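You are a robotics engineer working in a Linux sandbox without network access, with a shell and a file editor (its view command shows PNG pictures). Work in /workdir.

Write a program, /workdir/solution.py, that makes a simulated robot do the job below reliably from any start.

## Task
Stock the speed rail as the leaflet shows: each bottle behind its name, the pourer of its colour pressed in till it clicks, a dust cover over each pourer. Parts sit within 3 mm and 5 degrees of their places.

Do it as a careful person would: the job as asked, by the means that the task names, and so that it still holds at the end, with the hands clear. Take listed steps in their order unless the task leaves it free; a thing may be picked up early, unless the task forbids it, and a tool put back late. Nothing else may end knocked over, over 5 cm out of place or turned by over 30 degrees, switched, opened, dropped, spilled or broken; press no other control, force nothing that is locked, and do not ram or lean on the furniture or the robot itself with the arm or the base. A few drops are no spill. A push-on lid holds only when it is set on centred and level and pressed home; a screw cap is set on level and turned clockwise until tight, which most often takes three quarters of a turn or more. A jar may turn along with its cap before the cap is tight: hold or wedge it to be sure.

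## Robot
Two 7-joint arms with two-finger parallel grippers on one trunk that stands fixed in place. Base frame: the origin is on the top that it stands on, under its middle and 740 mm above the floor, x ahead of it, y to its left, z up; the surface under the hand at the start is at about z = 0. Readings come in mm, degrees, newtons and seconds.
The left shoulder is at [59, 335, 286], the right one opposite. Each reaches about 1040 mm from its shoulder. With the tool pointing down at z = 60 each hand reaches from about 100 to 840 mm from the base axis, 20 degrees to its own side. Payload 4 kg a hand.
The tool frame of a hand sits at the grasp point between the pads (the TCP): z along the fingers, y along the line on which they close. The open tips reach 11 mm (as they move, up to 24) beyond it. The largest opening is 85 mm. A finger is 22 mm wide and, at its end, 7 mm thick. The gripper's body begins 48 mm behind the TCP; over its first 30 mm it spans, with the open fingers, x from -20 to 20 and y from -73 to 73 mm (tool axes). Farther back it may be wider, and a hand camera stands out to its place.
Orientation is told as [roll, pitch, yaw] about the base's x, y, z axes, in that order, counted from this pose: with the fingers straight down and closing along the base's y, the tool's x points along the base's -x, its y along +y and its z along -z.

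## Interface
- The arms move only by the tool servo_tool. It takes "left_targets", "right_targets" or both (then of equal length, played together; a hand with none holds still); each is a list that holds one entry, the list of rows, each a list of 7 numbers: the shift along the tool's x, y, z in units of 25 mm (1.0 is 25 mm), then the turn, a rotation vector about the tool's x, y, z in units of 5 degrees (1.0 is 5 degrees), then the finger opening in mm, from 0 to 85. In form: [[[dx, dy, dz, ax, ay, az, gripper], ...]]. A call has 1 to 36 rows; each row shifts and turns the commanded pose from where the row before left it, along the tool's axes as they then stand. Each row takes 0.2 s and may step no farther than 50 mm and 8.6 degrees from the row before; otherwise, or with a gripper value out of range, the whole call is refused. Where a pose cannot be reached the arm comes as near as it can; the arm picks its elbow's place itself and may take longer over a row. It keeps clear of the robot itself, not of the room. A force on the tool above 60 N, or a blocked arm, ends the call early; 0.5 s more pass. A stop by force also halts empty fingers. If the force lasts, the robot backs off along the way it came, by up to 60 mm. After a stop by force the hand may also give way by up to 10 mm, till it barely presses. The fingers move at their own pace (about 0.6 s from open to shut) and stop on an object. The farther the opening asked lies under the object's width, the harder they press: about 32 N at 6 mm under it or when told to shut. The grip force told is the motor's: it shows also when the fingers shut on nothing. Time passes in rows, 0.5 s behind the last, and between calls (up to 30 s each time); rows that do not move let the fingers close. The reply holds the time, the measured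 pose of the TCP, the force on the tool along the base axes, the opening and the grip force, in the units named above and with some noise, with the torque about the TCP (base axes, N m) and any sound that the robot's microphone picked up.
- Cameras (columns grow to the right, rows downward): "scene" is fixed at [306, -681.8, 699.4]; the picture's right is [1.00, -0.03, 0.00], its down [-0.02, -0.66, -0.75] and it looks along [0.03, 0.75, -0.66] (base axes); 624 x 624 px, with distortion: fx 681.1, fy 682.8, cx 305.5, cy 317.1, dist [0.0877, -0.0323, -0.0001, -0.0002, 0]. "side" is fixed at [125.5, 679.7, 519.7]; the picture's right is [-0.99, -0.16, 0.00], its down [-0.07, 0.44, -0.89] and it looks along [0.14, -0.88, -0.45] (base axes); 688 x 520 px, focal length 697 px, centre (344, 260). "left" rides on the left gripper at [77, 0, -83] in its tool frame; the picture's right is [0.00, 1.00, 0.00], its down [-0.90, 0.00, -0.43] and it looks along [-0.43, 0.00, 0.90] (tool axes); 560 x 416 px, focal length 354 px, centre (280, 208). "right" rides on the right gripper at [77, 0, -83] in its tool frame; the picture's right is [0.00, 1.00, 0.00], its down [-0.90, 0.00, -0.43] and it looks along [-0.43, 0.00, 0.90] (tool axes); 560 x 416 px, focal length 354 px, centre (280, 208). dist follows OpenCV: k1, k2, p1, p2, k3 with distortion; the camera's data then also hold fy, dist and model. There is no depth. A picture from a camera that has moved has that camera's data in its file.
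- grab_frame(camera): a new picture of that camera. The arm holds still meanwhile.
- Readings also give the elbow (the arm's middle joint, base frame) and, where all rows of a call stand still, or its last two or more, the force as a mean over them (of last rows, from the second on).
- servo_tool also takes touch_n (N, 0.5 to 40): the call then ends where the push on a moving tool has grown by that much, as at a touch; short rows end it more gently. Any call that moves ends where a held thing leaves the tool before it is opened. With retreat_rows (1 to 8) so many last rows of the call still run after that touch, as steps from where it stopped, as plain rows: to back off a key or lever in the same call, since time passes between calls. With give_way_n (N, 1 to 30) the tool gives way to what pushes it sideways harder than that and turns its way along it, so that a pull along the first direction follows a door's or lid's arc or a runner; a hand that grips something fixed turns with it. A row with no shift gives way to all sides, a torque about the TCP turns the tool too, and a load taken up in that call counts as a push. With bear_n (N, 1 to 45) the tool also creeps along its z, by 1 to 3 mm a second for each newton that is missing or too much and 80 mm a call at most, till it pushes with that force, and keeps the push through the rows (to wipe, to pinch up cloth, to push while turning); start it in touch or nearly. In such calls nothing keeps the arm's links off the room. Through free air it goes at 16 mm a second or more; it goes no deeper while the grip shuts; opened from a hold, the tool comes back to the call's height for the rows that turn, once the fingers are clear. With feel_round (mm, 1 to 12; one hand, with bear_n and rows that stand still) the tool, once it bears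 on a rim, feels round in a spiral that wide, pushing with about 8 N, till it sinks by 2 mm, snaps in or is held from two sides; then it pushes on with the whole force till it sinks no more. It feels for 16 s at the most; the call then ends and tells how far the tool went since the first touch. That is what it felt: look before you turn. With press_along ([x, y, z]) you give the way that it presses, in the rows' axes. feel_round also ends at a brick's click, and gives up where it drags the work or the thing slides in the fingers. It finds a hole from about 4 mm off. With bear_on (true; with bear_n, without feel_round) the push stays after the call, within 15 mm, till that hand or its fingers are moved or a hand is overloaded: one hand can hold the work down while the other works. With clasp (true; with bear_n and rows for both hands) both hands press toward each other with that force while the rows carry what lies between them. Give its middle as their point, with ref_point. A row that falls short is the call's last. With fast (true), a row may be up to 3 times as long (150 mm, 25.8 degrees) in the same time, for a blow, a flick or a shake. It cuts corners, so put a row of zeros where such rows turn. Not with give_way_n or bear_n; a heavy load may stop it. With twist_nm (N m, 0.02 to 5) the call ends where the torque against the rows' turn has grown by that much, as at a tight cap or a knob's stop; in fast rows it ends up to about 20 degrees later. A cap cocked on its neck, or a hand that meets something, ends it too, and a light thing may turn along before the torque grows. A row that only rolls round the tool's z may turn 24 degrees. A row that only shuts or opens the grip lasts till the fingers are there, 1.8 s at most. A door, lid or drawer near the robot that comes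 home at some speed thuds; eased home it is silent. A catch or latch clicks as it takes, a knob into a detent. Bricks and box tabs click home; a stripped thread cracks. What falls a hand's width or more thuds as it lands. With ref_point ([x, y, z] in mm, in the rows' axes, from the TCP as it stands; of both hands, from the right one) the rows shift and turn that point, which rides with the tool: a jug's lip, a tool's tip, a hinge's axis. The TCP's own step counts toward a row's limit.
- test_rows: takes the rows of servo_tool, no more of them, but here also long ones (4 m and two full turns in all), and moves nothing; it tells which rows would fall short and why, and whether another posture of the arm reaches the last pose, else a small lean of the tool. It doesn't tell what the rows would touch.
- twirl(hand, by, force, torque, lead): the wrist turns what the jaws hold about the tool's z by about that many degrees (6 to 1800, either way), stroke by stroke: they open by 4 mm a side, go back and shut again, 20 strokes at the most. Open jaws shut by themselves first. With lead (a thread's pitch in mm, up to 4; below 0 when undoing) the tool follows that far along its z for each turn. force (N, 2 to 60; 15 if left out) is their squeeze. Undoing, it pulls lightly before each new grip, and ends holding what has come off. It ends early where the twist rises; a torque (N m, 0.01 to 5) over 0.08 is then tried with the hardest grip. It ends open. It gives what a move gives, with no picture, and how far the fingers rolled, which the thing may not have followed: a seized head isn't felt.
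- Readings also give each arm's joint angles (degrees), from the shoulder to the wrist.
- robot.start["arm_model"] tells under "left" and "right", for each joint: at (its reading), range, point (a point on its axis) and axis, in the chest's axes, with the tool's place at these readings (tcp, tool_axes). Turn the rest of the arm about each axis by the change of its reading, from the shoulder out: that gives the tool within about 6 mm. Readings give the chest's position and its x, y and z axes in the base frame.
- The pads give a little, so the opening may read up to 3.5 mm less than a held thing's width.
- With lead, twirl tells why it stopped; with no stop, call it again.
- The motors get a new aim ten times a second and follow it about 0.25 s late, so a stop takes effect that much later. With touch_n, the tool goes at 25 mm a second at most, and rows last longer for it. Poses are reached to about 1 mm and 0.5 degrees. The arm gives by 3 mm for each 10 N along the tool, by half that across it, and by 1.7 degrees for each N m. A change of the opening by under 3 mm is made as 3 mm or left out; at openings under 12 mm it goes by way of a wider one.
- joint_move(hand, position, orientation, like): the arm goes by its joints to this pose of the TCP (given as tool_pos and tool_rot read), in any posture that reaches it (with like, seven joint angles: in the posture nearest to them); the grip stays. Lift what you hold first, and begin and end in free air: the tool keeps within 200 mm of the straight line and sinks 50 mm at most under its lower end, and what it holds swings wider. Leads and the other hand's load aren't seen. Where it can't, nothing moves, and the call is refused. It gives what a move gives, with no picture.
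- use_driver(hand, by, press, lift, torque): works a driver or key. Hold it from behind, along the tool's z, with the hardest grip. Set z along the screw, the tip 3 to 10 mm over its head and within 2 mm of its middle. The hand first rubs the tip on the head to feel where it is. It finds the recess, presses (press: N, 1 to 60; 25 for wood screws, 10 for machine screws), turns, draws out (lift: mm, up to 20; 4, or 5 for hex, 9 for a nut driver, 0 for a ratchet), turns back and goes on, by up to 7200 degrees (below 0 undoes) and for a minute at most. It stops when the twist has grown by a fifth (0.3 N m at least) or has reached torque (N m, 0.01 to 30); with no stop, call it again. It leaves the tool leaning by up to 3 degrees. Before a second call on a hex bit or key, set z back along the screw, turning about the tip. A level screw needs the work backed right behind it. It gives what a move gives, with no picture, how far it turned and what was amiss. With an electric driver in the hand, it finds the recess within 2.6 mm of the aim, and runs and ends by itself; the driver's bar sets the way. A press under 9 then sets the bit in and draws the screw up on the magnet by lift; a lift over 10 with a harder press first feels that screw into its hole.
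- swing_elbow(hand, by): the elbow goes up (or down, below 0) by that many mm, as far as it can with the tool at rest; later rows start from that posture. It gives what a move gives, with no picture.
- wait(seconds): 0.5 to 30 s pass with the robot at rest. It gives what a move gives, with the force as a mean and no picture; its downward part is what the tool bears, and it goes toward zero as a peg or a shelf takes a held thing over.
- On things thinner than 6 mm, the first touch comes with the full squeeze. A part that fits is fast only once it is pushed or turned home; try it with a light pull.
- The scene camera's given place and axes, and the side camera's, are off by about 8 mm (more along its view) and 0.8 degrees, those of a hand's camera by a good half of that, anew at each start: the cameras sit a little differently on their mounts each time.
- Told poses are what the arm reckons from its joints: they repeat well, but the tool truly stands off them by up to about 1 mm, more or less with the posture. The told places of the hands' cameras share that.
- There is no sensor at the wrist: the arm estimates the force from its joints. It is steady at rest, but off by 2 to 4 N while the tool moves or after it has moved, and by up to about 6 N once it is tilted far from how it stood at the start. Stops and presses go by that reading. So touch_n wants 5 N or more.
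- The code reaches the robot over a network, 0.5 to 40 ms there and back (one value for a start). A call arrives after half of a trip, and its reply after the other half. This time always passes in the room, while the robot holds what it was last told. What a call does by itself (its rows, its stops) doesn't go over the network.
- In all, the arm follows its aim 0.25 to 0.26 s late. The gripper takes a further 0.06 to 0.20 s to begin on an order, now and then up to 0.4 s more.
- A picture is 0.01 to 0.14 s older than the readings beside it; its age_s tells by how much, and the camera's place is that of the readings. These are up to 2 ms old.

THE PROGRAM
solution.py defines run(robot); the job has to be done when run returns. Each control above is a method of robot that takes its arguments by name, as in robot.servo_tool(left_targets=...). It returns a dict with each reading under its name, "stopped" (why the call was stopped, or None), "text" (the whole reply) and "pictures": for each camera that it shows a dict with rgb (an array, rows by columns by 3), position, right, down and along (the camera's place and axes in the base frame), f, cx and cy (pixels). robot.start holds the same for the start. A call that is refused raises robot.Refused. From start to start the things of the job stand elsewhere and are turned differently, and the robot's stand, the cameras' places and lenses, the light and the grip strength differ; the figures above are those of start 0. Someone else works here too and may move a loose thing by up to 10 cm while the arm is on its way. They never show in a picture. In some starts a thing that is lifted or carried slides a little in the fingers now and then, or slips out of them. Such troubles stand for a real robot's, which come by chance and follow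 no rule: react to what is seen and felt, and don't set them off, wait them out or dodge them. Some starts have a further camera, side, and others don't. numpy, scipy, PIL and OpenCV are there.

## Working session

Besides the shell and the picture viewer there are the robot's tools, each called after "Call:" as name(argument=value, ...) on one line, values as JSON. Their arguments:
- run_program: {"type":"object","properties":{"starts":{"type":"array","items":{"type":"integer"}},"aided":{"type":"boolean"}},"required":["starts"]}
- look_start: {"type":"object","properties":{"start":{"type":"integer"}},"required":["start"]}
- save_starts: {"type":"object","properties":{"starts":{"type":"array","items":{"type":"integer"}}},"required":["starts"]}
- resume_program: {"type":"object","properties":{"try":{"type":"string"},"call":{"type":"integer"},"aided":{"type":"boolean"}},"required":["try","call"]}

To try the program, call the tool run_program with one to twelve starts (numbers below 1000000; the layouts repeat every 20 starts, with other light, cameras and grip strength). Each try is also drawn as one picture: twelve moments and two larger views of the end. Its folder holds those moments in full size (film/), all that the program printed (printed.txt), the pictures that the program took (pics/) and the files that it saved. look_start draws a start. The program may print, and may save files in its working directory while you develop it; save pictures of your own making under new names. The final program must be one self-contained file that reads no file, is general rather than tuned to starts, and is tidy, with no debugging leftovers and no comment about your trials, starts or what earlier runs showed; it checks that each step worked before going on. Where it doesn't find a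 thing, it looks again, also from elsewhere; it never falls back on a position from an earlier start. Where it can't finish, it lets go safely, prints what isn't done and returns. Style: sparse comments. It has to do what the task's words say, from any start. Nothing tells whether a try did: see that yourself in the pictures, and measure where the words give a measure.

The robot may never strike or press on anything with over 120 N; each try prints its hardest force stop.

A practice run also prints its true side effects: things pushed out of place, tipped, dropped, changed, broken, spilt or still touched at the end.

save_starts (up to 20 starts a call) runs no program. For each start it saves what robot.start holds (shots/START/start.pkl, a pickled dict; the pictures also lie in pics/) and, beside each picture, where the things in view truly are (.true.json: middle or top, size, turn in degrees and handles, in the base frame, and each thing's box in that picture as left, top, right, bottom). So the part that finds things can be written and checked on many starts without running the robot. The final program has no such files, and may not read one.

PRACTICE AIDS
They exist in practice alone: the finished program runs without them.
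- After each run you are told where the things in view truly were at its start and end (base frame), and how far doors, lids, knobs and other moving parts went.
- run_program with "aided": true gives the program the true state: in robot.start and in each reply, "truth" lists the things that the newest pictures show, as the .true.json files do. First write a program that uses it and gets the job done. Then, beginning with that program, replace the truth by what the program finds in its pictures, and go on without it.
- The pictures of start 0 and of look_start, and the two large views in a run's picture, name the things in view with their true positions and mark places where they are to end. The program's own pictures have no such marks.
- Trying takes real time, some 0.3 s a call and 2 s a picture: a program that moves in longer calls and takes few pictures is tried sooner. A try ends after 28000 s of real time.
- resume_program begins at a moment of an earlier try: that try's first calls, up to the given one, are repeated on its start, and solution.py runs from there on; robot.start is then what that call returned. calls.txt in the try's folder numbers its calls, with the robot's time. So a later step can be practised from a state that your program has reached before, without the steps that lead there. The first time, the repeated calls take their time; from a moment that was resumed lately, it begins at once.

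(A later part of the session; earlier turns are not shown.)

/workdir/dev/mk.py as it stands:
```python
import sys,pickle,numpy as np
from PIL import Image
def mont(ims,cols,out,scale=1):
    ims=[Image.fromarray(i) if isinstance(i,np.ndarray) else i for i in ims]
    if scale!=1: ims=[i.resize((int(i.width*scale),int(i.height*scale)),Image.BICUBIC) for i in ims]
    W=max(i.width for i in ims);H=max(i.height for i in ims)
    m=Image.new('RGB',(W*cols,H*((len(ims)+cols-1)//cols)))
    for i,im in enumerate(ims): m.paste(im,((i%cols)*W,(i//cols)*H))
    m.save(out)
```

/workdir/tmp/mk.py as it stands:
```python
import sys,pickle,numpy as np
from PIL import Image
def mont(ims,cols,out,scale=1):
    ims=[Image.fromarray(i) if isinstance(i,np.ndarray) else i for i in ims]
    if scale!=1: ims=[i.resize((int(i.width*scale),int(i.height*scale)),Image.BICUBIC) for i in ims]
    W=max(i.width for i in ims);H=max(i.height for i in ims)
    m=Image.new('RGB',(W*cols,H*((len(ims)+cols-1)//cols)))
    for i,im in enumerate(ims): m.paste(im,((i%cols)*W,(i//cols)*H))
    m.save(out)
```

```bash
cd /workdir/dev; wc -l *.py; cat v1.py
```

```text
  871 S.py
   32 col.py
   35 dv.py
  421 m1.py
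    9 mk.py
   25 rec.py
   16 t1.py
   40 t2.py
   16 t3.py
  450 v1.py
 1915 total
"""Stocks the speed rail: bottles behind their names, pourers clicked in, dust covers on."""
import itertools

import cv2
import numpy as np
from scipy import ndimage, optimize
from scipy.spatial.transform import Rotation

UP = np.array([0.0, 0.0, 1.0])
HUES = {'green': 150.0, 'yellow': 52.0, 'orange': 20.0, 'purple': 283.0}
RAIL_TOP, RAIL_SIZE, WELL_PITCH, WELL_RADIUS, WELL_FLOOR = 44.0, (326.0, 84.0), 80.0, 28.4, 4.0


def unit(v):
    return v / (np.linalg.norm(v, axis=-1, keepdims=True) + 1e-12)


def heading(degrees):
    a = np.radians(degrees)
    return np.stack([np.cos(a), np.sin(a), np.zeros_like(a)], -1)


def bearing(v):
    return float(np.degrees(np.arctan2(v[1], v[0])))


def wrap(degrees):
    return (degrees + 180.0) % 360.0 - 180.0


def turned(v, rotvec):
    return Rotation.from_rotvec(rotvec).apply(v)


def sample(image, uv):
    flat = uv.reshape(-1, 2).astype(np.float32)
    count = len(flat)
    flat = np.concatenate([flat, np.zeros((-count % 256 or 256 * (count == 0), 2), np.float32)]).reshape(-1, 256, 2)
    out = cv2.remap(image, flat, None, cv2.INTER_LINEAR, borderMode=cv2.BORDER_REPLICATE)
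    return out.reshape(-1, *image.shape[2:])[:count].reshape(*uv.shape[:-1], *image.shape[2:])


def tip_reach(opening):
    """How far the fingertips lie beyond the TCP at this opening."""
    return np.sqrt(57.15 ** 2 - (opening / 2 - 5.4) ** 2) - 33.1


def finger_pieces(opening):
    """Corners of the convex pieces of both fingers, in the tool's frame."""
    y, z = opening / 2, tip_reach(opening)
    pieces = [[(11, y, z), (11, y + 8, z), (11, y + 8, z - 38), (11, y, z - 38)],
              [(8, y + 7, z - 6), (8, y + 13, z - 7), (8, y + 17, z - 30), (8, y + 7, z - 38)],
              [(14, y + 3, z - 38), (14, y + 20, z - 38), (12, y + 26, z - 44), (14, 42 + y / 2, -58), (19, 12 + y / 2, -55)]]
    return [np.array([(x * sx, y * sy, z) for x, y, z in piece for sx in (-1, 1)]) for piece in pieces for sy in (-1, 1)]


# ---------------------------------------------------------------- pictures

class Camera:
    """What is learnt about a hand's camera: the error of its mount, and its colour cast."""

    def __init__(self):
        self.shift, self.turn, self.gain, self.known = np.zeros(3), np.zeros(3), None, False

    def balance(self, rgb):
        """Scales the colours so that the counter's wood always looks the same."""
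        if self.gain is None:
            px = rgb[::3, ::3].reshape(-1, 3).astype(float) + 1
            wood = px[(px[:, 0] > 1.35 * px[:, 2]) & (px[:, 0] > 1.1 * px[:, 1]) & (px[:, 0] < 250) & (px[:, 1] > 70)]
            if len(wood) < 500:
                return rgb / np.float32(255)
            self.gain = np.array([1.30, 1.0, 0.62]) / np.median(wood / wood[:, 1:2], 0)
        return (rgb * (self.gain / 255)).astype(np.float32)


class View:
    def __init__(self, picture, camera, tool, opening):
        self.camera, self.tool, self.opening = camera, tool, opening
        self.told = np.array(picture['position'], float), np.array([picture[k] for k in ('right', 'down', 'along')], float).T
        self.f, self.centre = picture['f'], np.array([picture['cx'], picture['cy']]) - 0.5
        rgb = cv2.GaussianBlur(camera.balance(picture['rgb']), (0, 0), 0.7)
        self.lab = cv2.cvtColor(np.clip(rgb, 0, 1), cv2.COLOR_RGB2Lab) * np.float32([0.8, 1, 1])
        self.hsv = cv2.cvtColor(rgb, cv2.COLOR_RGB2HSV)
        self.mask_fingers()
        self.level = float(np.median(self.hsv[..., 2][self.open > 0]))
        self.masks = {}

    @property
    def origin(self):
        return self.told[0] + self.told[1] @ self.camera.shift

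    @property
    def axes(self):
        return self.told[1] @ Rotation.from_rotvec(self.camera.turn).as_matrix()

    def project(self, points):
        q = (points - self.origin) @ self.axes
        return q[..., :2] / np.maximum(q[..., 2:], 1.0) * self.f + self.centre

    def mask_fingers(self):
        self.open = np.ones(self.lab.shape[:2], np.float32)
        for piece in finger_pieces(self.opening):
            uv = self.project(self.tool[0] + piece @ self.tool[1].T)
            cv2.fillConvexPoly(self.open, cv2.convexHull(np.int32(uv)), 0)
        self.open = cv2.erode(self.open, np.ones((7, 7) if self.camera.known else (35, 35)))
        self.open[:2] = self.open[-2:] = self.open[:, :2] = self.open[:, -2:] = 0

    def mask(self, colour):
        """How much each pixel looks like this colour, from 0 to 1."""
        if colour not in self.masks:
            hue, sat, value = cv2.split(self.hsv)
            ramp = lambda x, a, b: np.clip((x - a) / (b - a), 0, 1)
            if colour == 'black':
                m = ramp(value / self.level, 0.8, 0.55) * np.maximum(ramp(sat, 0.5, 0.36), ramp(value / self.level, 0.3, 0.2))
            elif colour == 'steel':
                m = ramp(sat, 0.33, 0.2) * ramp(value / self.level, 0.15, 0.3)
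            else:
                spread, pale = {'green': (45, 0.15), 'yellow': (9, 0.42), 'orange': (7, 0.58), 'purple': (35, 0.2)}[colour]
                m = ramp(abs(wrap(hue - HUES[colour])), spread * 1.5, spread) * ramp(sat, pale, pale + 0.1)
                m *= ramp(value / self.level, 0.3, 0.5) if colour == 'orange' else ramp(value, 0.04, 0.08)
            self.masks[colour] = m.astype(np.float32)
        return self.masks[colour]

    def sees(self, uv):
        return sample(self.open, uv) > 0.99


# ---------------------------------------------------------------- models

class Shape:
    """A round part: its outline and its visible rings as (radius, height), and spots that bear its colour."""

    def __init__(self, outline, rings, spots):
        self.r, self.z = np.array(outline, float).T
        self.rings, self.spots = np.array(rings, float), np.array(spots, float)
        self.radius, self.low, self.high = self.r.max(), self.z[0], self.z[-1]

    def radius_at(self, z):
        return np.interp(z, self.z, self.r, left=-1, right=-1)


BOTTLE = Shape([(25, 0), (26.8, 2), (26.8, 90), (26.1, 98), (24.3, 106), (22, 111), (18.8, 116), (14.6, 122), (12.5, 127),
                (12.4, 143.5), (13.9, 144), (13.9, 149), (12.8, 150)],
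               [(26.8, 2), (27.1, 60.5), (27.1, 88), (13.9, 149), (8.8, 149)],
               [(27, 8), (27, 25), (27, 45), (27, 96), (23, 110), (12, 130), (12, 142)])
POURER = Shape([(17.5, 0), (17.5, 3), (14, 3.01), (14, 17.7), (11, 21)],
               [(17.5, 3), (14, 3.3), (14, 17.7), (11, 21)],
               [(17, 2), (14, 8), (14, 16)])
COVER = Shape([(17.7, 0), (17.7, 60.7), (15.4, 64)], [(17.7, 0), (17.7, 60.7), (15.4, 64)],
              [(18, 4), (18, 22), (18, 40), (18, 60)])
WELL = Shape([(WELL_RADIUS, -0.01), (WELL_RADIUS, 0)], [(WELL_RADIUS, 0)], [])


class Part:
    """A round part at a place: the foot of its axis, and the axis."""

    def __init__(self, shape, colour, foot, axis=UP):
        self.shape, self.colour = shape, colour
        self.foot, self.axis = np.array(foot, float), np.array(axis, float)
        self.quality = 0.0

    def at(self, height):
        return self.foot + height * self.axis

    def moved(self, shift, turn=np.zeros(3), pivot=np.zeros(3)):
        return Part(self.shape, self.colour, pivot + shift + turned(self.foot - pivot, turn), turned(self.axis, turn))

    @property
    def middle(self):
        return self.at((self.shape.low + self.shape.high) / 2)

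    @property
    def tilt(self):
        return float(np.degrees(np.arccos(np.clip(self.axis[2], -1, 1))))

    def hides(self, points, eye, beyond=False):
        """Whether the part lies between each point and the eye (or anywhere on that line)."""
        way = unit(eye - points)
        span = np.hypot(self.shape.radius, (self.shape.high - self.shape.low) / 2)
        nearest = ((self.middle - points) * way).sum(1)
        start = nearest - span if beyond else np.maximum(nearest - span, 1.5)
        t = start[:, None] + np.linspace(0, 1, 64) * np.maximum(nearest + span - start, 0)[:, None]
        d = points - self.foot
        z = (d @ self.axis)[:, None] + t * (way @ self.axis)[:, None]
        r2 = (d * d).sum(1)[:, None] + 2 * t * (d * way).sum(1)[:, None] + t * t - z * z
        return (np.sqrt(np.maximum(r2, 0)) < self.shape.radius_at(z) - 0.25).any(1)

    def edges(self, eye):
        """Points on the edges seen from the eye, with the normals of their planes of sight."""
        s, a = self.shape, self.axis
        h = (eye - self.foot) @ a
        near = eye - self.foot - h * a
        d = np.linalg.norm(near) + 1e-6
        e1 = near / d
        e2 = np.cross(a, e1)
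        z = np.arange(s.low + 0.7, s.high, 1.5)
        r = s.radius_at(z)
        segment = np.searchsorted(s.z, z) - 1
        slope = np.diff(s.r)[segment] / np.diff(s.z)[segment]
        c = (r - slope * (z - h)) / d
        z, r, slope, c = (np.tile(v[abs(c) < 0.98], 2)[:, None] for v in (z, r, slope, c))
        out = c * e1 + np.sqrt(1 - c * c) * np.repeat([1, -1], len(c) // 2)[:, None] * e2
        points, normals = [self.foot + z * a + r * out], [unit(out - slope * a)]
        for r, z in s.rings:
            t = np.linspace(0, 2 * np.pi, 48, endpoint=False)[:, None]
            out = np.cos(t) * e1 + np.sin(t) * e2
            points.append(self.at(z) + r * out)
            n = unit(np.cross(np.cross(a, out), points[-1] - eye))
            normals.append(n * np.sign((n * out).sum(1, keepdims=True)))
        points, normals = np.concatenate(points), np.concatenate(normals)
        seen = ~self.hides(points, eye)
        return points[seen], normals[seen]


class Rail:
    """The rail: the middle of its top, and its direction from the leaflet's left to its right."""

    def __init__(self, foot, axis):
        self.foot, self.axis = np.array(foot, float), np.array(axis, float)
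        self.middle, self.back = self.foot, np.cross(UP, self.axis)

    def moved(self, shift, turn=np.zeros(3), pivot=np.zeros(3)):
        return Rail(pivot + shift + turned(self.foot - pivot, turn), turned(self.axis, turn))

    def well(self, index):
        return self.foot + (index - 1.5) * WELL_PITCH * self.axis

    def edges(self, eye):
        out = heading(np.arange(0, 360, 6.0))
        points = np.concatenate([self.well(i) + WELL_RADIUS * out for i in range(4)])
        normals = unit(np.cross(np.tile(np.cross(UP, out), (4, 1)), points - eye))
        return points, normals


# ---------------------------------------------------------------- fitting models to pictures

def model_edges(view, model, others):
    """The model's visible edges: points, pixels, image normals and pixels per mm of shift."""
    eye = view.origin
    points, normals = model.edges(eye)
    uv = view.project(points)
    keep = view.sees(uv)
    for other in others:
        sight = unit(model.middle - eye)
        if np.linalg.norm(np.cross(other.middle - eye, sight)) < 250:
            keep[keep] = ~other.hides(points[keep], eye)
    points, normals, uv = points[keep], normals[keep], uv[keep]
    across = normals @ view.axes[:, :2]
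    depth = (points - eye) @ view.axes[:, 2]
    return points, uv, unit(across), normals * (view.f / depth / np.linalg.norm(across, axis=1))[:, None]


def edge_profile(view, uv, across, reach):
    """Edge strength across each model edge, in steps of half a pixel."""
    steps = np.arange(-reach - 0.5, reach + 0.6, 0.5)
    line = uv[:, None] + steps[:, None] * across[:, None]
    along = (across[:, ::-1] * [1, -1])[:, None]
    values = (sample(view.lab, line + along) + sample(view.lab, line - along) + sample(view.lab, line)) / 3
    return steps[1:-1], np.linalg.norm(values[:, 2:] - values[:, :-2], axis=2)


def match_edges(view, model, others, reach):
    """For each model edge, how far off the picture's edge lies, and how much that counts."""
    points, uv, across, slope = model_edges(view, model, others)
    steps, strength = edge_profile(view, uv, across, reach)
    inner = strength[:, 1:-1]
    peaks = (inner >= strength[:, :-2]) & (inner > strength[:, 2:])
    rating = peaks * np.sqrt(inner) * np.exp(-0.5 * (steps[1:-1] / (0.7 * reach)) ** 2)
    rows, k = np.arange(len(uv)), rating.argmax(1) + 1
    a, b, c = strength[rows, k - 1], strength[rows, k], strength[rows, k + 1]
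    offset = steps[k] + 0.25 * np.clip((a - c) / np.minimum(a - 2 * b + c, -1e-6), -1, 1)
    weight = np.clip((b - 0.8) / 3.0, 0, 1) * (rating.max(1) > 0)
    return points, slope, offset, weight


def jacobian(points, slope, pivot):
    return np.hstack([slope, np.cross(points - pivot, slope)])


ON_TABLE = np.diag([30.0, 30, 0, 0, 0, 0])
LEVEL = np.diag([30.0, 30, 0, 0, 0, 0.3])


def refine(model, views, freedom, others=(), pivot=None, reaches=(4, 3, 2, 2, 2)):
    """Fits the model to the views' edges. The columns of freedom are the likely shifts and turns about the pivot."""
    pivot = model.middle if pivot is None else pivot
    x, fitted = np.zeros(freedom.shape[1]), model
    for reach in reaches:
        lhs, rhs, good, count = np.eye(len(x)), -x, 0.0, 0
        for view in views:
            points, slope, offset, weight = match_edges(view, fitted, others, reach)
            rows = jacobian(points, slope, pivot) @ freedom
            good, count = good + (weight * (abs(offset) < 1)).sum(), count + len(offset)
            weight = weight / (1 + (offset / (0.3 * reach)) ** 2)
            lhs, rhs = lhs + rows.T @ (rows * weight[:, None]), rhs + rows.T @ (weight * offset)
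        x = x + np.linalg.solve(lhs, rhs)
        twist = freedom @ x
        fitted = model.moved(twist[:3], twist[3:], pivot)
    fitted.quality = good / max(count, 40)
    return fitted


def search(model, views, twists, others=(), pivot=None):
    """Moves the model by that one of the given small twists which best suits the views' edges."""
    pivot = model.middle if pivot is None else pivot
    total = np.zeros(len(twists))
    for view in views:
        points, uv, across, slope = model_edges(view, model, others)
        if len(uv):
            offsets = twists @ jacobian(points, slope, pivot).T
            reach = min(np.ceil(abs(offsets).max()) + 2, 90)
            strength = edge_profile(view, uv, across, reach)[1]
            strength = strength / (strength + 4)
            strength -= 0.7 * ndimage.uniform_filter1d(strength, 15, axis=1)
            k = np.clip(np.rint((offsets + reach) * 2).astype(int), 0, strength.shape[1] - 1)
            total += strength[np.arange(len(uv)), k].sum(1)
    best = twists[total.argmax()]
    return model.moved(best[:3], best[3:], pivot)


def grid(*spans):
    """All sums of multiples of the given twists; each span is (twist, count to either side)."""
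    steps = np.array(list(itertools.product(*(range(-n, n + 1) for _, n in spans))), float)
    return steps @ np.array([twist for twist, _ in spans], float)


def level_grid(reach, step, turn=0.0, turns=0):
    n = int(round(reach / step))
    return grid(([step, 0, 0, 0, 0, 0], n), ([0, step, 0, 0, 0, 0], n), ([0, 0, 0, 0, 0, np.radians(turn)], turns))


def calibrate_roughly(camera, views, models):
    """A first guess at the camera's mount, from where each thing appears in each view alone."""
    sightings = []
    for view, (i, model) in itertools.product(views, enumerate(models)):
        if len(model_edges(view, model, ())[0]) > 0.7 * len(model.edges(view.origin)[0]):
            alone = refine(search(model, [view], level_grid(20, 1)), [view], ON_TABLE, reaches=(3, 2))
            if alone.quality > 0.35:
                sightings.append((view, i, view.project(alone.middle)))

    def misfit(x):
        camera.shift, camera.turn = 4 * x[:3], 0.008 * x[3:6]
        places = [m.middle + [*shift, 0] for m, shift in zip(models, x[6:].reshape(-1, 2))]
        return np.concatenate([0.5 * x[:6], 0.02 * x[6:]] + [view.project(places[i]) - uv for view, i, uv in sightings])

    x = np.zeros(6 + 2 * len(models))
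    for loss, scale in (('soft_l1', 2.0), ('cauchy', 1.5)):
        x = optimize.least_squares(misfit, x, loss=loss, f_scale=scale, max_nfev=30).x
    misfit(x)


def calibrate(camera, views, models):
    """Adjusts the camera's mount together with the places of things seen from several sides."""
    camera.known = True
    for view in views:
        view.mask_fingers()
    prior = 1 / np.array([4, 4, 4, 0.008, 0.008, 0.008]) ** 2
    for reach in (4, 3, 3, 2, 2, 2):
        size = 6 + 3 * len(models)
        lhs, rhs = np.diag(np.r_[prior, np.tile([0.01, 0.01, 10], len(models))]), np.zeros(size)
        rhs[:6] = -prior * np.r_[camera.shift, camera.turn]
        for view, (i, model) in itertools.product(views, enumerate(models)):
            others = [m for m in models if m is not model and isinstance(m, Part)]
            points, slope, offset, weight = match_edges(view, model, others, reach)
            rows = np.zeros((len(offset), size))
            mount = -jacobian(points, slope, view.origin)
            rows[:, :6] = np.hstack([mount[:, :3] @ view.told[1], mount[:, 3:] @ view.told[1]])
            rows[:, 6 + 3 * i:9 + 3 * i] = jacobian(points, slope, model.middle)[:, [0, 1, 5]]
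            weight = 0.3 * weight / (1 + (offset / (0.3 * reach)) ** 2)
            lhs, rhs = lhs + rows.T @ (rows * weight[:, None]), rhs + rows.T @ (weight * offset)
        x = np.linalg.solve(lhs, rhs)
        camera.shift, camera.turn = camera.shift + x[:3], camera.turn + x[3:6]
        models = [m.moved([dx, dy, 0], UP * turn, m.middle) for m, (dx, dy, turn) in zip(models, x[6:].reshape(-1, 3))]
    return models


# ---------------------------------------------------------------- finding things

def peaks(score, count, apart):
    top = np.argwhere((score == ndimage.maximum_filter(score, apart, mode='nearest')) & (score > 0))
    return sorted(map(tuple, top), key=lambda k: -score[k])[:count]


def find_rail(views):
    xs, ys, step = np.arange(60, 660, 3.0), np.arange(-480, 480, 3.0), 3.0
    plane = np.stack(np.broadcast_arrays(xs[:, None], ys, RAIL_TOP), -1)
    steel = np.zeros(plane.shape[:2], np.float32)
    for view in views:
        uv = view.project(plane)
        steel += view.sees(uv) * (2 * sample(view.mask('steel'), uv) - 1)
    cells = np.stack(np.meshgrid(*[np.arange(-66, 67) * step] * 2, indexing='ij'), -1)
    yaws, scores = np.arange(-178, -1, 4.0), []
    for axis in heading(yaws):
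        u, v = abs(cells @ axis[:2]) - RAIL_SIZE[0] / 2, abs(cells @ np.cross(UP, axis)[:2]) - RAIL_SIZE[1] / 2
        outside = np.maximum(u, v)
        kernel = (outside < 0) - 1.5 * ((outside > 4) & (outside < 28))
        scores.append(cv2.filter2D(steel, -1, kernel.astype(np.float32), borderType=cv2.BORDER_CONSTANT))
    found = []
    for k, i, j in peaks(np.array(scores), 3, (9, 21, 21)):
        rail = Rail(plane[i, j], heading(yaws[k]))
        rail = search(rail, views, level_grid(21, 3, 1.5, 4))
        rail = search(rail, views, level_grid(6, 1.5, 0.7, 2))
        found.append(refine(rail, views, LEVEL))
    return max(found, key=lambda r: r.quality, default=None)


def colour_score(shape, colour, feet, axis, views):
    """For many trial places at once: how much of the part would show its colour."""
    total, seen = np.zeros(feet.shape[:-1]), np.zeros(feet.shape[:-1])
    for view in views:
        ray = unit(feet - view.origin)
        side = unit(np.cross(axis, ray))
        for r, z in shape.spots:
            for across in (-0.7, 0.7):
                uv = view.project(feet + z * axis + across * r * side)
                visible = view.sees(uv)
                total, seen = total + visible * sample(view.mask(colour), uv), seen + visible
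    return total / np.maximum(seen + 1, 1.5 * len(shape.spots))


def likeness(part, views, others=()):
    """How well the part's outline parts its colour from the rest, from 0 to 1."""
    inside, outside = [], []
    for view in views:
        points, uv, across, slope = model_edges(view, part, others)
        rim = ~part.hides(points + 1.5 * unit(slope), view.origin, beyond=True)
        if part.shape is BOTTLE:
            rim &= abs((points - part.foot) @ part.axis - 74) > 20
        gap = (2 + 1.5 * np.linalg.norm(slope, axis=1, keepdims=True)) * across
        inside += list(sample(view.mask(part.colour), uv - gap)[rim])
        outside += list(sample(view.mask(part.colour), uv + gap)[rim])
    return (np.sum(inside) - np.sum(outside)) / max(len(inside), 30)


def find_upright(shape, colour, height, views, area, count=1, others=()):
    """Upright parts with their feet at this height in the area (x0, x1, y0, y1), the likeliest first."""
    step = 4.0
    feet = np.stack(np.broadcast_arrays(np.arange(*area[:2], step)[:, None], np.arange(*area[2:], step), height), -1)
    score = ndimage.gaussian_filter(colour_score(shape, colour, feet, UP, views), 1.0)
    found = []
    for k in peaks(score * (score > 0.25), 3 * count + 3, 7):
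        part = search(Part(shape, colour, feet[k]), views, level_grid(8, 1), others)
        part = refine(part, views, ON_TABLE, others, reaches=(3, 2, 2))
        part.quality = np.sqrt(part.quality * max(likeness(part, views, others), 0))
        found.append(part)
    kept = []
    for part in sorted(found, key=lambda p: -p.quality):
        if all(np.linalg.norm(part.foot - p.foot) > 1.5 * shape.radius for p in kept):
            kept.append(part)
    return kept
```

```bash
cd /workdir/dev; cat m1.py; cat rec.py; cat dv.py
```

```text
def read_names(rail, views):
    """The colours of the bars over the rail's names, from left to right, or None."""
    along, height = np.meshgrid(np.arange(-28, 29, 2.0), np.arange(24, 43, 0.5))
    evidence = np.zeros((4, 4))
    for view, i in itertools.product(views, range(4)):
        front = rail.well(i) * [1, 1, 0] - rail.back * RAIL_SIZE[1] / 2
        if unit(front - view.origin) @ rail.back > 0.15:
            uv = view.project(front + along[..., None] * rail.axis + height[..., None] * UP)
            for k, colour in enumerate(HUES):
                hue, sat, _ = np.moveaxis(sample(view.hsv, uv) * view.sees(uv)[..., None], -1, 0)
                bar = np.clip(sat - 0.2, 0, 1) * (abs(wrap(hue - HUES[colour])) < (13 if colour in ('yellow', 'orange') else 55))
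                evidence[i, k] += bar.mean(1).max()
    ranked = sorted(((evidence[range(4), order].sum(), order) for order in itertools.permutations(range(4))), reverse=True)
    note('names', evidence.round(2).tolist())
    return [list(HUES)[k] for k in ranked[0][1]] if ranked[0][0] > ranked[1][0] + 0.1 else None


def note(*words):
    print(*words)


# ---------------------------------------------------------------- arms

TOOL_DOWN = np.diag([-1.0, 1.0, -1.0])
UPPER_ARM, FOREARM, WRIST_TO_TCP = 420.8, 314.3, 309.5


def orientation(angles):
    return Rotation.from_euler('xyz', angles, degrees=True).as_matrix() @ TOOL_DOWN


class Trouble(Exception):
    """A step did not work."""


class Arm:
    """A hand, steered by position and [roll, pitch, yaw]; yaw counts whole turns as the wrist does."""

    def __init__(self, robot, side):
        self.robot, self.side, self.sign = robot, side, 1 if side == 'left' else -1
        model = robot.start['arm_model'][side]
        self.shoulder = np.array([*model['point'][0][:2], model['point'][1][2]]) + robot.start['chest position']
        self.camera, self.reply, self.grip, self.heard = Camera(), robot.start, 85.0, ''
        self.aim, self.angles = self.position, np.array(self.reply[side + '_tool_rot'], float)
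        self.rail = None

    def reading(self, name):
        return np.array(self.reply[f'{self.side}_{name}'], float)

    @property
    def position(self):
        return self.reading('tool_pos')

    @property
    def axes(self):
        return orientation(self.reading('tool_rot'))

    @property
    def width(self):
        return float(self.reading('width'))

    def resync(self):
        self.aim = self.position
        self.angles = self.angles + wrap(self.reading('tool_rot') - self.angles)

    def servo(self, rows, **options):
        self.reply = self.robot.servo_tool(**{self.side + '_targets': [np.array(rows, float).tolist()]}, **options)
        self.heard += str(self.reply.get('heard', ''))
        return self.reply['stopped']

    def go(self, *poses, grip=None, step=45.0, **options):
        """Moves through the poses, each (position, angles); returns why it stopped short, or None."""
        self.grip = self.grip if grip is None else grip
        rows, (p, a) = [], (self.aim, self.angles)
        for q, b in poses:
            q, b = np.array(q, float), np.array(a if b is None else b, float)
            spin = np.linalg.norm(q - p) < 0.01 and not a[:2].any() and not b[:2].any()
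            n = int(max(1, np.ceil(np.linalg.norm(q - p) / step), np.ceil(abs(b - a).sum() / (16 if spin else 8))))
            for i in range(n):
                now, then = orientation(a + (b - a) * i / n), orientation(a + (b - a) * (i + 1) / n)
                turn = Rotation.from_matrix(now.T @ then).as_rotvec(degrees=True)
                rows.append([*(now.T @ (q - p) / n / 25), *(turn / 5), self.grip])
            p, a = q, b
        rows.append([0] * 6 + [self.grip])
        for k in range(0, len(rows), 36):
            stopped = self.servo(rows[k:k + 36], **options)
            stopped = stopped or next((key for key in self.reply if 'out of reach' in key), None)
            if stopped:
                self.angles = a
                self.resync()
                return stopped
        self.aim, self.angles = p, a

    def move(self, *poses, **options):
        stopped = self.go(*poses, **options)
        if stopped:
            raise Trouble(f'the {self.side} hand was stopped: {stopped}')

    def fingers(self, opening):
        self.grip = opening
        self.servo([[0] * 6 + [opening]])

    def look(self):
        picture = self.robot.grab_frame(camera=self.side)['pictures'][self.side]
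        return View(picture, self.camera, (self.position, self.axes), self.width)

    def posture(self, position, angles):
        """Joint angles for this pose with the elbow straight above the line from shoulder to wrist, or None."""
        axes = orientation(angles)
        reach = position - WRIST_TO_TCP * axes[:, 2] - self.shoulder
        d, way = np.linalg.norm(reach), bearing(reach)
        if not 265 < d < 725:
            return None
        lean = np.arccos(reach[2] / d) - np.arccos((UPPER_ARM ** 2 + d * d - FOREARM ** 2) / (2 * UPPER_ARM * d))
        forearm = unit(reach - UPPER_ARM * (np.sin(lean) * heading(way) + np.cos(lean) * UP))
        bend = np.degrees(np.arccos(forearm[2]) - lean)
        hinge = unit(np.cross(forearm, axes[:, 2]))
        spin = -np.degrees(np.arctan2(hinge @ axes[:, 0], hinge @ axes[:, 1]))
        rough = self.sign * (angles[2] - way)
        return np.array([-self.sign * way, np.degrees(lean), 0, bend, 0, np.degrees(np.arccos(forearm @ axes[:, 2])),
                         180 - rough - wrap(self.sign * spin - rough)])

    def reaches(self, position, angles):
        joints = self.posture(position, angles)
        return joints is not None and joints[5] < 112 and -135 < joints[6] < 168

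    @property
    def rest(self):
        return np.array([330.0, 480.0 * self.sign, 380.0]), np.array([0.0, 0.0, 90.0 * self.sign])

    def unwind(self):
        """Goes to its rest in the plain posture, whatever posture it is in."""
        self.go((np.r_[self.aim[:2], max(self.aim[2], 380)], None))
        position, angles = self.rest
        self.reply = self.robot.joint_move(hand=self.side, position=position.tolist(), orientation=angles.tolist(),
                                           like=self.posture(position, angles).tolist())
        self.angles = angles
        self.resync()


def hand_spheres(opening):
    """The hand as spheres (x, y, z, radius) in the tool's frame."""
    y, z = opening / 2, tip_reach(opening)
    finger = [(x, y + 4, z - dz, 5) for x in (-7, 0, 7) for dz in (5, 14, 24)]
    finger += [(0, y + 11, z - 22, 9), (0, y + 13, z - 42, 14), (0, y / 2 + 30, -42, 18), (0, 50, -65, 22), (0, 18, -68, 22)]
    body = [(0, 0, -z, 46) for z in (105, 140, 175, 215, 260, 310)]
    body += [(84, 0, -95, 29), (55, 0, -110, 18), (45, 25, -170, 30), (45, -25, -170, 30), (-52, 0, -115, 30)]
    return np.array([(x, side * y, z, r) for x, y, z, r in finger for side in (-1, 1)] + body, float)


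EXTENT = {BOTTLE: [(0, 112, 27), (112, 124, 21), (124, 150, 14)], POURER: [(-22, 0, 8), (0, 21, 17.5), (21, 60, 11)],
          COVER: [(0, 64, 18)]}


def cylinder_distance(points, foot, axis, low, high, radius):
    d = points - foot
    z = d @ axis
    r = np.sqrt(np.maximum((d * d).sum(-1) - z * z, 0)) - radius
    h = np.maximum(low - z, z - high)
    return np.hypot(np.maximum(r, 0), np.maximum(h, 0)) + np.minimum(np.maximum(r, h), 0)


def box_distance(points, middle, axis, size):
    q = abs((points - middle) @ np.array([axis, np.cross(UP, axis), UP]).T) - np.array(size) / 2
    return np.linalg.norm(np.maximum(q, 0), axis=-1) + np.minimum(q.max(-1), 0)


def part_spheres(part):
    """Small spheres (x, y, z, radius) that cover the part's surface."""
    e1 = unit(np.cross(part.axis, [0.3, 0.9, 0.1]))
    around = [np.cos(t) * e1 + np.sin(t) * np.cross(part.axis, e1) for t in np.arange(8) * np.pi / 4]
    return np.array([(*(part.at(z) + (r - 3) * out), 3) for low, high, r in EXTENT[part.shape]
                     for z in np.linspace(low + 3, high - 3, int((high - low) / 30) + 2) for out in around])


# ---------------------------------------------------------------- the job

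GRIP_HEIGHT = {BOTTLE: 148.0, POURER: 28.0, COVER: 56.0}
GRIP_WIDTH = {BOTTLE: 27.2, POURER: 27.5, COVER: 35.2}
BLOCK_TOP = 30.0
COUNTER = (40, 620, -580, 580)


class Job:
    def __init__(self, robot):
        self.robot = robot
        self.arms = [Arm(robot, 'left'), Arm(robot, 'right')]
        self.parts, self.names, self.rail, self.block, self.leaflet = {}, None, None, None, 700.0

    def clearance(self, spheres, skip=()):
        """The least gap between the spheres (last but one axis) and what is known to stand about."""
        p = spheres[..., :3]
        gaps = [p[..., 2], (self.leaflet - p[..., 0]) * 0.87 + p[..., 2] * 0.5,
                cylinder_distance(p, np.zeros(3), UP, 0, 135, 75), cylinder_distance(p, np.array([10.0, 0, 0]), unit(np.array([-0.3, 0, 1])), 0, 900, 25)]
        gaps += [cylinder_distance(p, arm.shoulder, UP, low, high, r) for arm in self.arms for low, high, r in ((-290, -100, 48), (-100, 60, 62))]
        if self.rail:
            gaps.append(box_distance(p, self.rail.foot - UP * RAIL_TOP / 2, self.rail.axis, (*RAIL_SIZE, RAIL_TOP)))
        if self.block:
            gaps.append(box_distance(p, *self.block, (264, 66, BLOCK_TOP)))
        gaps += [cylinder_distance(p, part.foot, part.axis, *piece)
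                 for key, part in self.parts.items() if key not in skip for piece in EXTENT[part.shape]]
        return (np.min(gaps, 0) - spheres[..., 3]).min(-1)

    def room(self, spheres, positions, angles, skip=()):
        """The clearance of spheres that ride on the tool, at each of the poses."""
        placed = np.asarray(positions)[..., None, :] + spheres[:, :3] @ np.swapaxes(orientation(angles), -1, -2)
        return self.clearance(np.concatenate([placed, np.broadcast_to(spheres[:, 3:], (*placed.shape[:-1], 1))], -1), skip)

    def travel(self, arm, position, angles, load=None, skip=(), grip=None, floor=0.0):
        """Goes up, across and down, just high enough to clear everything."""
        for other in self.arms:
            if other is not arm and np.linalg.norm(other.aim - other.rest[0]) > 20:
                self.park(other)
        self.cross(arm, position, angles, load, skip, grip, floor)

    def cross(self, arm, position, angles, load=None, skip=(), grip=None, floor=0.0):
        position, angles = np.array(position, float), np.array(angles, float)
        spheres = hand_spheres(max(arm.width, grip or 0))
        spheres = spheres if load is None else np.vstack([spheres, load])
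        share = np.linspace(0, 1, 40)[:, None]
        line, turns = arm.aim + share * (position - arm.aim), arm.angles + share * (angles - arm.angles)
        for z in np.arange(max(floor, min(arm.aim[2], position[2])), 430, 5):
            if self.room(spheres, np.c_[line[:, :2], np.maximum(line[:, 2], z)], turns, skip).min() > 12:
                break
        poses = [(np.r_[arm.aim[:2], z], None)] if z > arm.aim[2] + 1 else []
        poses.append((np.r_[position[:2], max(z, position[2])], angles))
        poses += [(position, None)] if z > position[2] else []
        arm.move(*poses, grip=grip)

    def park(self, arm):
        self.cross(arm, *arm.rest, floor=330)

    def others(self, *keys):
        return [part for key, part in self.parts.items() if key not in keys]

    def survey(self, arm):
        s = arm.sign
        views = []
        for position, yaw in (([300, 0, 400], 90), ([400, 120 * s, 400], 180)):
            self.travel(arm, position, [0, 0, yaw * s], floor=380)
            views.append(arm.look())
        rail = find_rail(views)
        for offset, yaw in (([0, 40 * s, 0], 180), ([0, -30 * s, 0], 90), ([-85, 0, 0], 0)):
            self.travel(arm, rail.foot + offset + UP * 180, [0, 0, yaw * s])
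            views.append(arm.look())
        calibrate_roughly(arm.camera, views, [Part(WELL, 'steel', rail.well(i)) for i in range(4)])
        rail = refine(search(rail, views, level_grid(12, 1, 0.5, 3)), views, LEVEL)
        rail, = calibrate(arm.camera, views, [rail])
        found = {}
        for colour in HUES:
            for shape, height in ((BOTTLE, 0.0), (POURER, BLOCK_TOP)):
                best = find_upright(shape, colour, height, views, COUNTER)
                note('found', colour, height, [(p.foot.round(1).tolist(), round(float(p.quality), 2)) for p in best[:2]])
                if best and best[0].quality > 0.45:
                    found[shape, colour] = best[0]
        covers = find_upright(COVER, 'black', 0.0, views, (120, 620, -580, 580), 5)
        note('covers', [(p.foot.round(1).tolist(), round(float(p.quality), 2)) for p in covers[:6]])
        covers = [c for c in covers[:4] if c.quality > 0.45]
        models = calibrate(arm.camera, views, [rail, *found.values(), *covers])
        self.rail = arm.rail = models[0]
        note('camera', arm.camera.shift.round(1), (arm.camera.turn * 1000).round(1), 'rail', arm.rail.foot.round(1), round(bearing(arm.rail.axis), 2))
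        for key, old in found.items():
            if key not in self.parts or old.quality > self.parts[key].quality:
                self.parts[key] = old
        for cover in covers:
            known = [p for k, p in self.parts.items() if k[0] is COVER]
            if all(np.linalg.norm(p.foot - cover.foot) > 25 for p in known):
                self.parts[COVER, len(known)] = cover
        self.names = self.names or read_names(arm.rail, views)

    def plan(self, key, seat, turn=None):
        """Chooses the hand and its angles for taking a part and for setting its foot at the seat."""
        part, options = self.parts[key], []
        shape = part.shape
        spheres = hand_spheres(GRIP_WIDTH[shape] + 22)
        take, put = part.at(GRIP_HEIGHT[shape]), seat + UP * GRIP_HEIGHT[shape]
        for arm, pitch in itertools.product(self.arms, (0, -15, 15, -28, 28) if shape is BOTTLE else (0,)):
            def cost(position, yaw):
                angles = np.array([0, pitch, yaw], float)
                if not (arm.reaches(position, angles) and arm.reaches(position + UP * 70, angles)):
                    return np.inf
                gap = self.room(spheres[spheres[:, 2] < -10], position, angles, [key])
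                return np.inf if gap < 0 else max(30 - gap, 0) + max(np.linalg.norm(position - arm.shoulder) - 560, 0) / 10
            for yaw in arm.sign * np.arange(-60, 331, 15.0):
                first = cost(take, yaw) + abs(pitch) + (10 * abs(np.cos(np.radians(yaw))) if shape is BOTTLE else abs(yaw) / 30)
                if first < np.inf:
                    for last in ([yaw, 0, 180 * arm.sign] if turn is None else yaw + turn + 360 * np.arange(-2, 3)):
                        busy = 0 if np.linalg.norm(arm.aim - arm.rest[0]) > 20 else 3
                        options.append((first + cost(put, last) + abs(last - yaw) / 40 + busy, arm.side, pitch, yaw, last))
        if not options or min(options)[0] == np.inf:
            raise Trouble('no hand reaches it')
        _, side, pitch, yaw, last = min(options)
        note('plan', min(options))
        return self.arms[side == 'right'], np.array([0, pitch, yaw], float), np.array([0, pitch, last], float)

    def locate(self, arm, key, view):
        part = self.parts[key]
        x, y, z = part.foot
        found = find_upright(part.shape, part.colour, z, [view], (x - 130, x + 130, y - 130, y + 130), 2, self.others(key))
        found = [p for p in found if p.quality > 0.4 and all(o.shape is not p.shape or np.linalg.norm(o.foot - p.foot) > 20 for o in self.others(key))]
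        note('locate', [(p.foot.round(1).tolist(), round(float(p.quality), 2)) for p in found[:3]])
        if found:
            self.parts[key] = found[0]
            return np.linalg.norm(found[0].foot - part.foot)

    def in_hand(self, arm, part, view):
        p, axes = arm.position, arm.axes
        x, y, z = axes.T
        twists = grid((np.r_[0.7 * x, 0, 0, 0], 8), (np.r_[0.8 * z, 0, 0, 0], 22), (np.r_[0, 0, 0, 0.02 * y], 6))
        freedom = np.array([np.r_[5 * x, 0, 0, 0], np.r_[0.3 * y, 0, 0, 0], np.r_[10 * z, 0, 0, 0], np.r_[0, 0, 0, 0.1 * y], np.r_[0, 0, 0, 0.003 * x]]).T
        return refine(search(part, [view], twists, pivot=p), [view], freedom, pivot=p)

    def transfer(self, key, seat_of, hover):
        for attempt in range(4):
            arm, take, put = self.plan(key, seat_of(self.arms[0]))
            part = self.parts[key]
            shape = part.shape
            top = EXTENT[shape][-1][1]
            self.travel(arm, part.at(top + 45), take, grip=GRIP_WIDTH[shape] + 22, floor=200)
            moved = self.locate(arm, key, arm.look())
            if moved is None:
                self.travel(arm, part.at(top + 180), take, grip=85)
                self.locate(arm, key, arm.look())
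            elif moved < 8:
                break
        else:
            raise Trouble('not found')
        part = self.parts[key]
        arm.move((part.at(top + 30), None))
        arm.move((part.at(GRIP_HEIGHT[shape]), None), step=10, touch_n=8)
        arm.fingers(0)
        held = self.in_hand(arm, part, arm.look())
        note('grasped', arm.width, (held.foot - part.foot).round(1), round(held.tilt, 1), round(float(held.quality), 2))
        local = Part(shape, part.colour, (held.foot - arm.position) @ arm.axes, held.axis @ arm.axes)
        seat = seat_of(arm)
        try:
            self.travel(arm, seat + UP * (GRIP_HEIGHT[shape] + hover), put, load=part_spheres(local), skip=[key])
        except Trouble:
            arm.look()
            self.robot.wait(seconds=2)
            arm.look()
            self.robot.grab_frame(camera='scene')
            raise
        view = arm.look()
        expected = Part(shape, part.colour, arm.position + arm.axes @ local.foot, arm.axes @ local.axis)
        held = self.in_hand(arm, expected, view)
        note('carried', arm.width, (held.foot - expected.foot).round(1), round(held.tilt, 1), round(float(held.quality), 2))
        self.parts[key] = held
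        return arm, view, held

    def stock_bottle(self, index):
        key = BOTTLE, self.names[index]
        seat_of = lambda arm: arm.rail.well(index) + UP * (WELL_FLOOR - RAIL_TOP)
        arm, view, held = self.transfer(key, seat_of, 62)
        rail = refine(arm.rail, [view], np.diag([2, 2, 0, 0, 0, 0.0]), self.others())
        note('rail now', (rail.foot - arm.rail.foot).round(1), round(float(rail.quality), 2))
        goal = arm.position + seat_of(arm) - held.foot
        arm.move((goal + UP * 48, None))
        stopped = arm.go((goal - UP * 6, None), step=10, touch_n=7)
        note('set', bool(stopped), (arm.position - goal).round(1))
        arm.fingers(50)
        arm.move((arm.aim + UP * 50, None))
        self.parts[key] = Part(BOTTLE, key[1], seat_of(arm))
        self.locate(arm, key, arm.look())

    def press_pourer(self, index):
        key, below = (POURER, self.names[index]), (BOTTLE, self.names[index])
        arm, view, held = self.transfer(key, lambda arm: self.parts[below].at(150), 48)
        bottle = refine(self.parts[below], [view], ON_TABLE, self.others(below))
        note('bottle now', (bottle.foot - self.parts[below].foot).round(1), round(float(bottle.quality), 2))
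        goal = arm.position + bottle.at(150) - held.foot
        arm.move((goal + UP * 30, None))
        arm.heard = ''
        stopped = arm.go((goal - UP * 4, None), step=8, touch_n=7)
        note('touch', bool(stopped), (arm.position - goal).round(1))
        stopped = arm.go((goal - UP * 20, None), step=2, touch_n=28)
        note('press', bool(stopped), (arm.position - goal).round(1), arm.heard)
        arm.fingers(46)
        arm.move((arm.position + UP * 75, None))
        self.parts[key] = Part(POURER, key[1], bottle.at(150))
        self.locate(arm, key, arm.look())

    def put_cover(self, index, key):
        below = POURER, self.names[index]
        arm, view, held = self.transfer(key, lambda arm: self.parts[below].at(3), 75)
        pourer = refine(self.parts[below], [view], ON_TABLE, self.others(below))
        note('pourer now', (pourer.foot - self.parts[below].foot).round(1), round(float(pourer.quality), 2))
        goal = arm.position + pourer.at(3) - held.foot
        arm.move((goal + UP * 64, None))
        stopped = arm.go((goal - UP * 5, None), step=10, touch_n=6)
        note('touch', bool(stopped), (arm.position - goal).round(1))
        arm.fingers(56)
        arm.move((arm.position + UP * 55, None))
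        self.parts[key] = Part(COVER, 'black', pourer.at(3))
        self.locate(arm, key, arm.look())

    def work(self):
        for arm in self.arms:
            arm.unwind()
        for arm in self.arms:
            self.survey(arm)
        note(self.names, len(self.parts))
        row = [self.parts[POURER, c].foot for c in HUES]
        self.block = np.mean(row, 0) * [1, 1, 0.5], np.linalg.svd(row - np.mean(row, 0))[2][0]
        self.leaflet = max(p.foot[0] for k, p in self.parts.items() if k[0] is COVER) + 25
        covers = sorted((k for k in self.parts if k[0] is COVER), key=lambda k: -self.parts[k].foot[1])
        steps = [(self.stock_bottle, i) for i in (0, 2, 1, 3)] + [(self.press_pourer, i) for i in range(4)] + [(self.put_cover, i, covers[i]) for i in range(4)]
        for step, *args in steps:
            note('==', step.__name__, args[0], 'call', getattr(self.robot, 'n', 0))
            step(*args)
        for arm in self.arms:
            self.park(arm)


def run(robot):
    try:
        Job(robot).work()
    except Trouble as trouble:
        print('Not done:', trouble)

# ---- development recorder (not part of the final program)
import pickle as _pk
class _Rec:
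    def __init__(s,robot):
        s._r=robot; s.start=robot.start; s.Refused=robot.Refused; s.n=0; s.state=robot.start; s.log=open('calls.log','w'); s.truth=robot.start.get('truth')
    def __getattr__(s,name):
        f=getattr(s._r,name)
        def call(**kw):
            r=f(**kw); s.n+=1
            if r.get('truth'): s.truth=r['truth']
            if name=='grab_frame':
                _pk.dump(dict(cam=kw['camera'],pic=r['pictures'][kw['camera']],truth=r.get('truth'),state={k:v for k,v in s.state.items() if k not in('pictures','truth','arm_model')}),open(f'f{s.n:04d}.pkl','wb'))
                s.log.write(f'{s.n} pic {kw["camera"]}\n')
            elif 't' in r:
                s.state=r; h='left' if 'left_targets' in kw or kw.get('hand')=='left' else 'right'
                ex={k:v for k,v in r.items() if not k.startswith(('left_','right_','chest','left joints','right joints','stopped','stops so')) and k not in('t','text','truth','pictures')}
                s.log.write(f"{s.n} t={r['t']} {name[:5]} {h[0]} {r[h+'_tool_pos']} {r[h+'_tool_rot']} F{r[h+'_wrist_force']} w{r[h+'_width']}/{r[h+'_finger_force']} ez{r[h+'_elbow'][2]:.0f} j7 {r[h+'_joint angles'][6]:.0f} {(r['stopped'] or '')[:90]} {ex or ''}\n")
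            else: s.log.write(f'{s.n} {name} {r["text"][:300]}\n')
            s.log.flush()
            return r
        return call
_run=run
def run(robot):
    _run(_Rec(robot))
import pickle,glob,numpy as np,cv2,time,sys
from mk import *
np.set_printoptions(precision=2,suppress=True,linewidth=200)
def frames(pat):
    d=sorted(glob.glob(f'/workdir/runs/{pat}'))[-1]
    out=[]
    for f in sorted(glob.glob(d+'/f0*.pkl')):
        r=pickle.load(open(f,'rb')); r['n']=int(f[-8:-4]); out.append(r)
    return out
def mkview(S,r,cam): 
    st=r['state'];h=r['cam'];v=S.View(r['pic'],cam,(np.array(st[h+'_tool_pos']),ori(*st[h+'_tool_rot'])),st[h+'_width']); v.rgb=r['pic']['rgb']; v.rec=r; return v
def draw(S,v,models,scale=2,others=()):
    im=cv2.resize(v.rgb,None,fx=scale,fy=scale,interpolation=cv2.INTER_CUBIC)
    cs,_=cv2.findContours((v.open<.5).astype(np.uint8),cv2.RETR_LIST,cv2.CHAIN_APPROX_SIMPLE)
    cv2.drawContours(im,[c*scale for c in cs],-1,(0,255,0),1)
    for m in models:
        if m is None: continue
        _,uv,_,_=S.model_edges(v,m,[o for o in others if o is not m])
        for u in (uv+.5)*scale-.5: cv2.circle(im,(int(round(u[0])),int(round(u[1]))),0 if scale<3 else 1,(0,255,255) if getattr(m,'colour','')else(255,0,0),-1)
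    return im
def true_parts(S,T):
    out=[]
    for t in T:
        n=t['name']; c=n.split()[0]
        if t['tilt']>2: continue
        if 'bottle' in n: out.append(S.Part(S.BOTTLE,c,[*t['centre'][:2],t['foot_top_z'][0]]))
        elif n.endswith('pourer'): out.append(S.Part(S.POURER,c,[*t['centre'][:2],t['foot_top_z'][0]+22])); out[-1].yaw=t['yaw']
        elif 'cover' in n: out.append(S.Part(S.COVER,'black',[*t['centre'][:2],t['foot_top_z'][0]]))
    return out

from scipy.spatial.transform import Rotation as Rot
def ori(r=0,p=0,y=0): return Rot.from_euler('xyz',[r,p,y],degrees=True).as_matrix()@np.diag([-1.,1.,-1.])
def old(run,n):
    r=pickle.load(open(f'/workdir/runs/{run}/{n}.pkl','rb')); c=list(r['pictures'])[0]
    return dict(cam=c,pic=r['pictures'][c],truth=r['truth'],state=r['state'],n=n)
```

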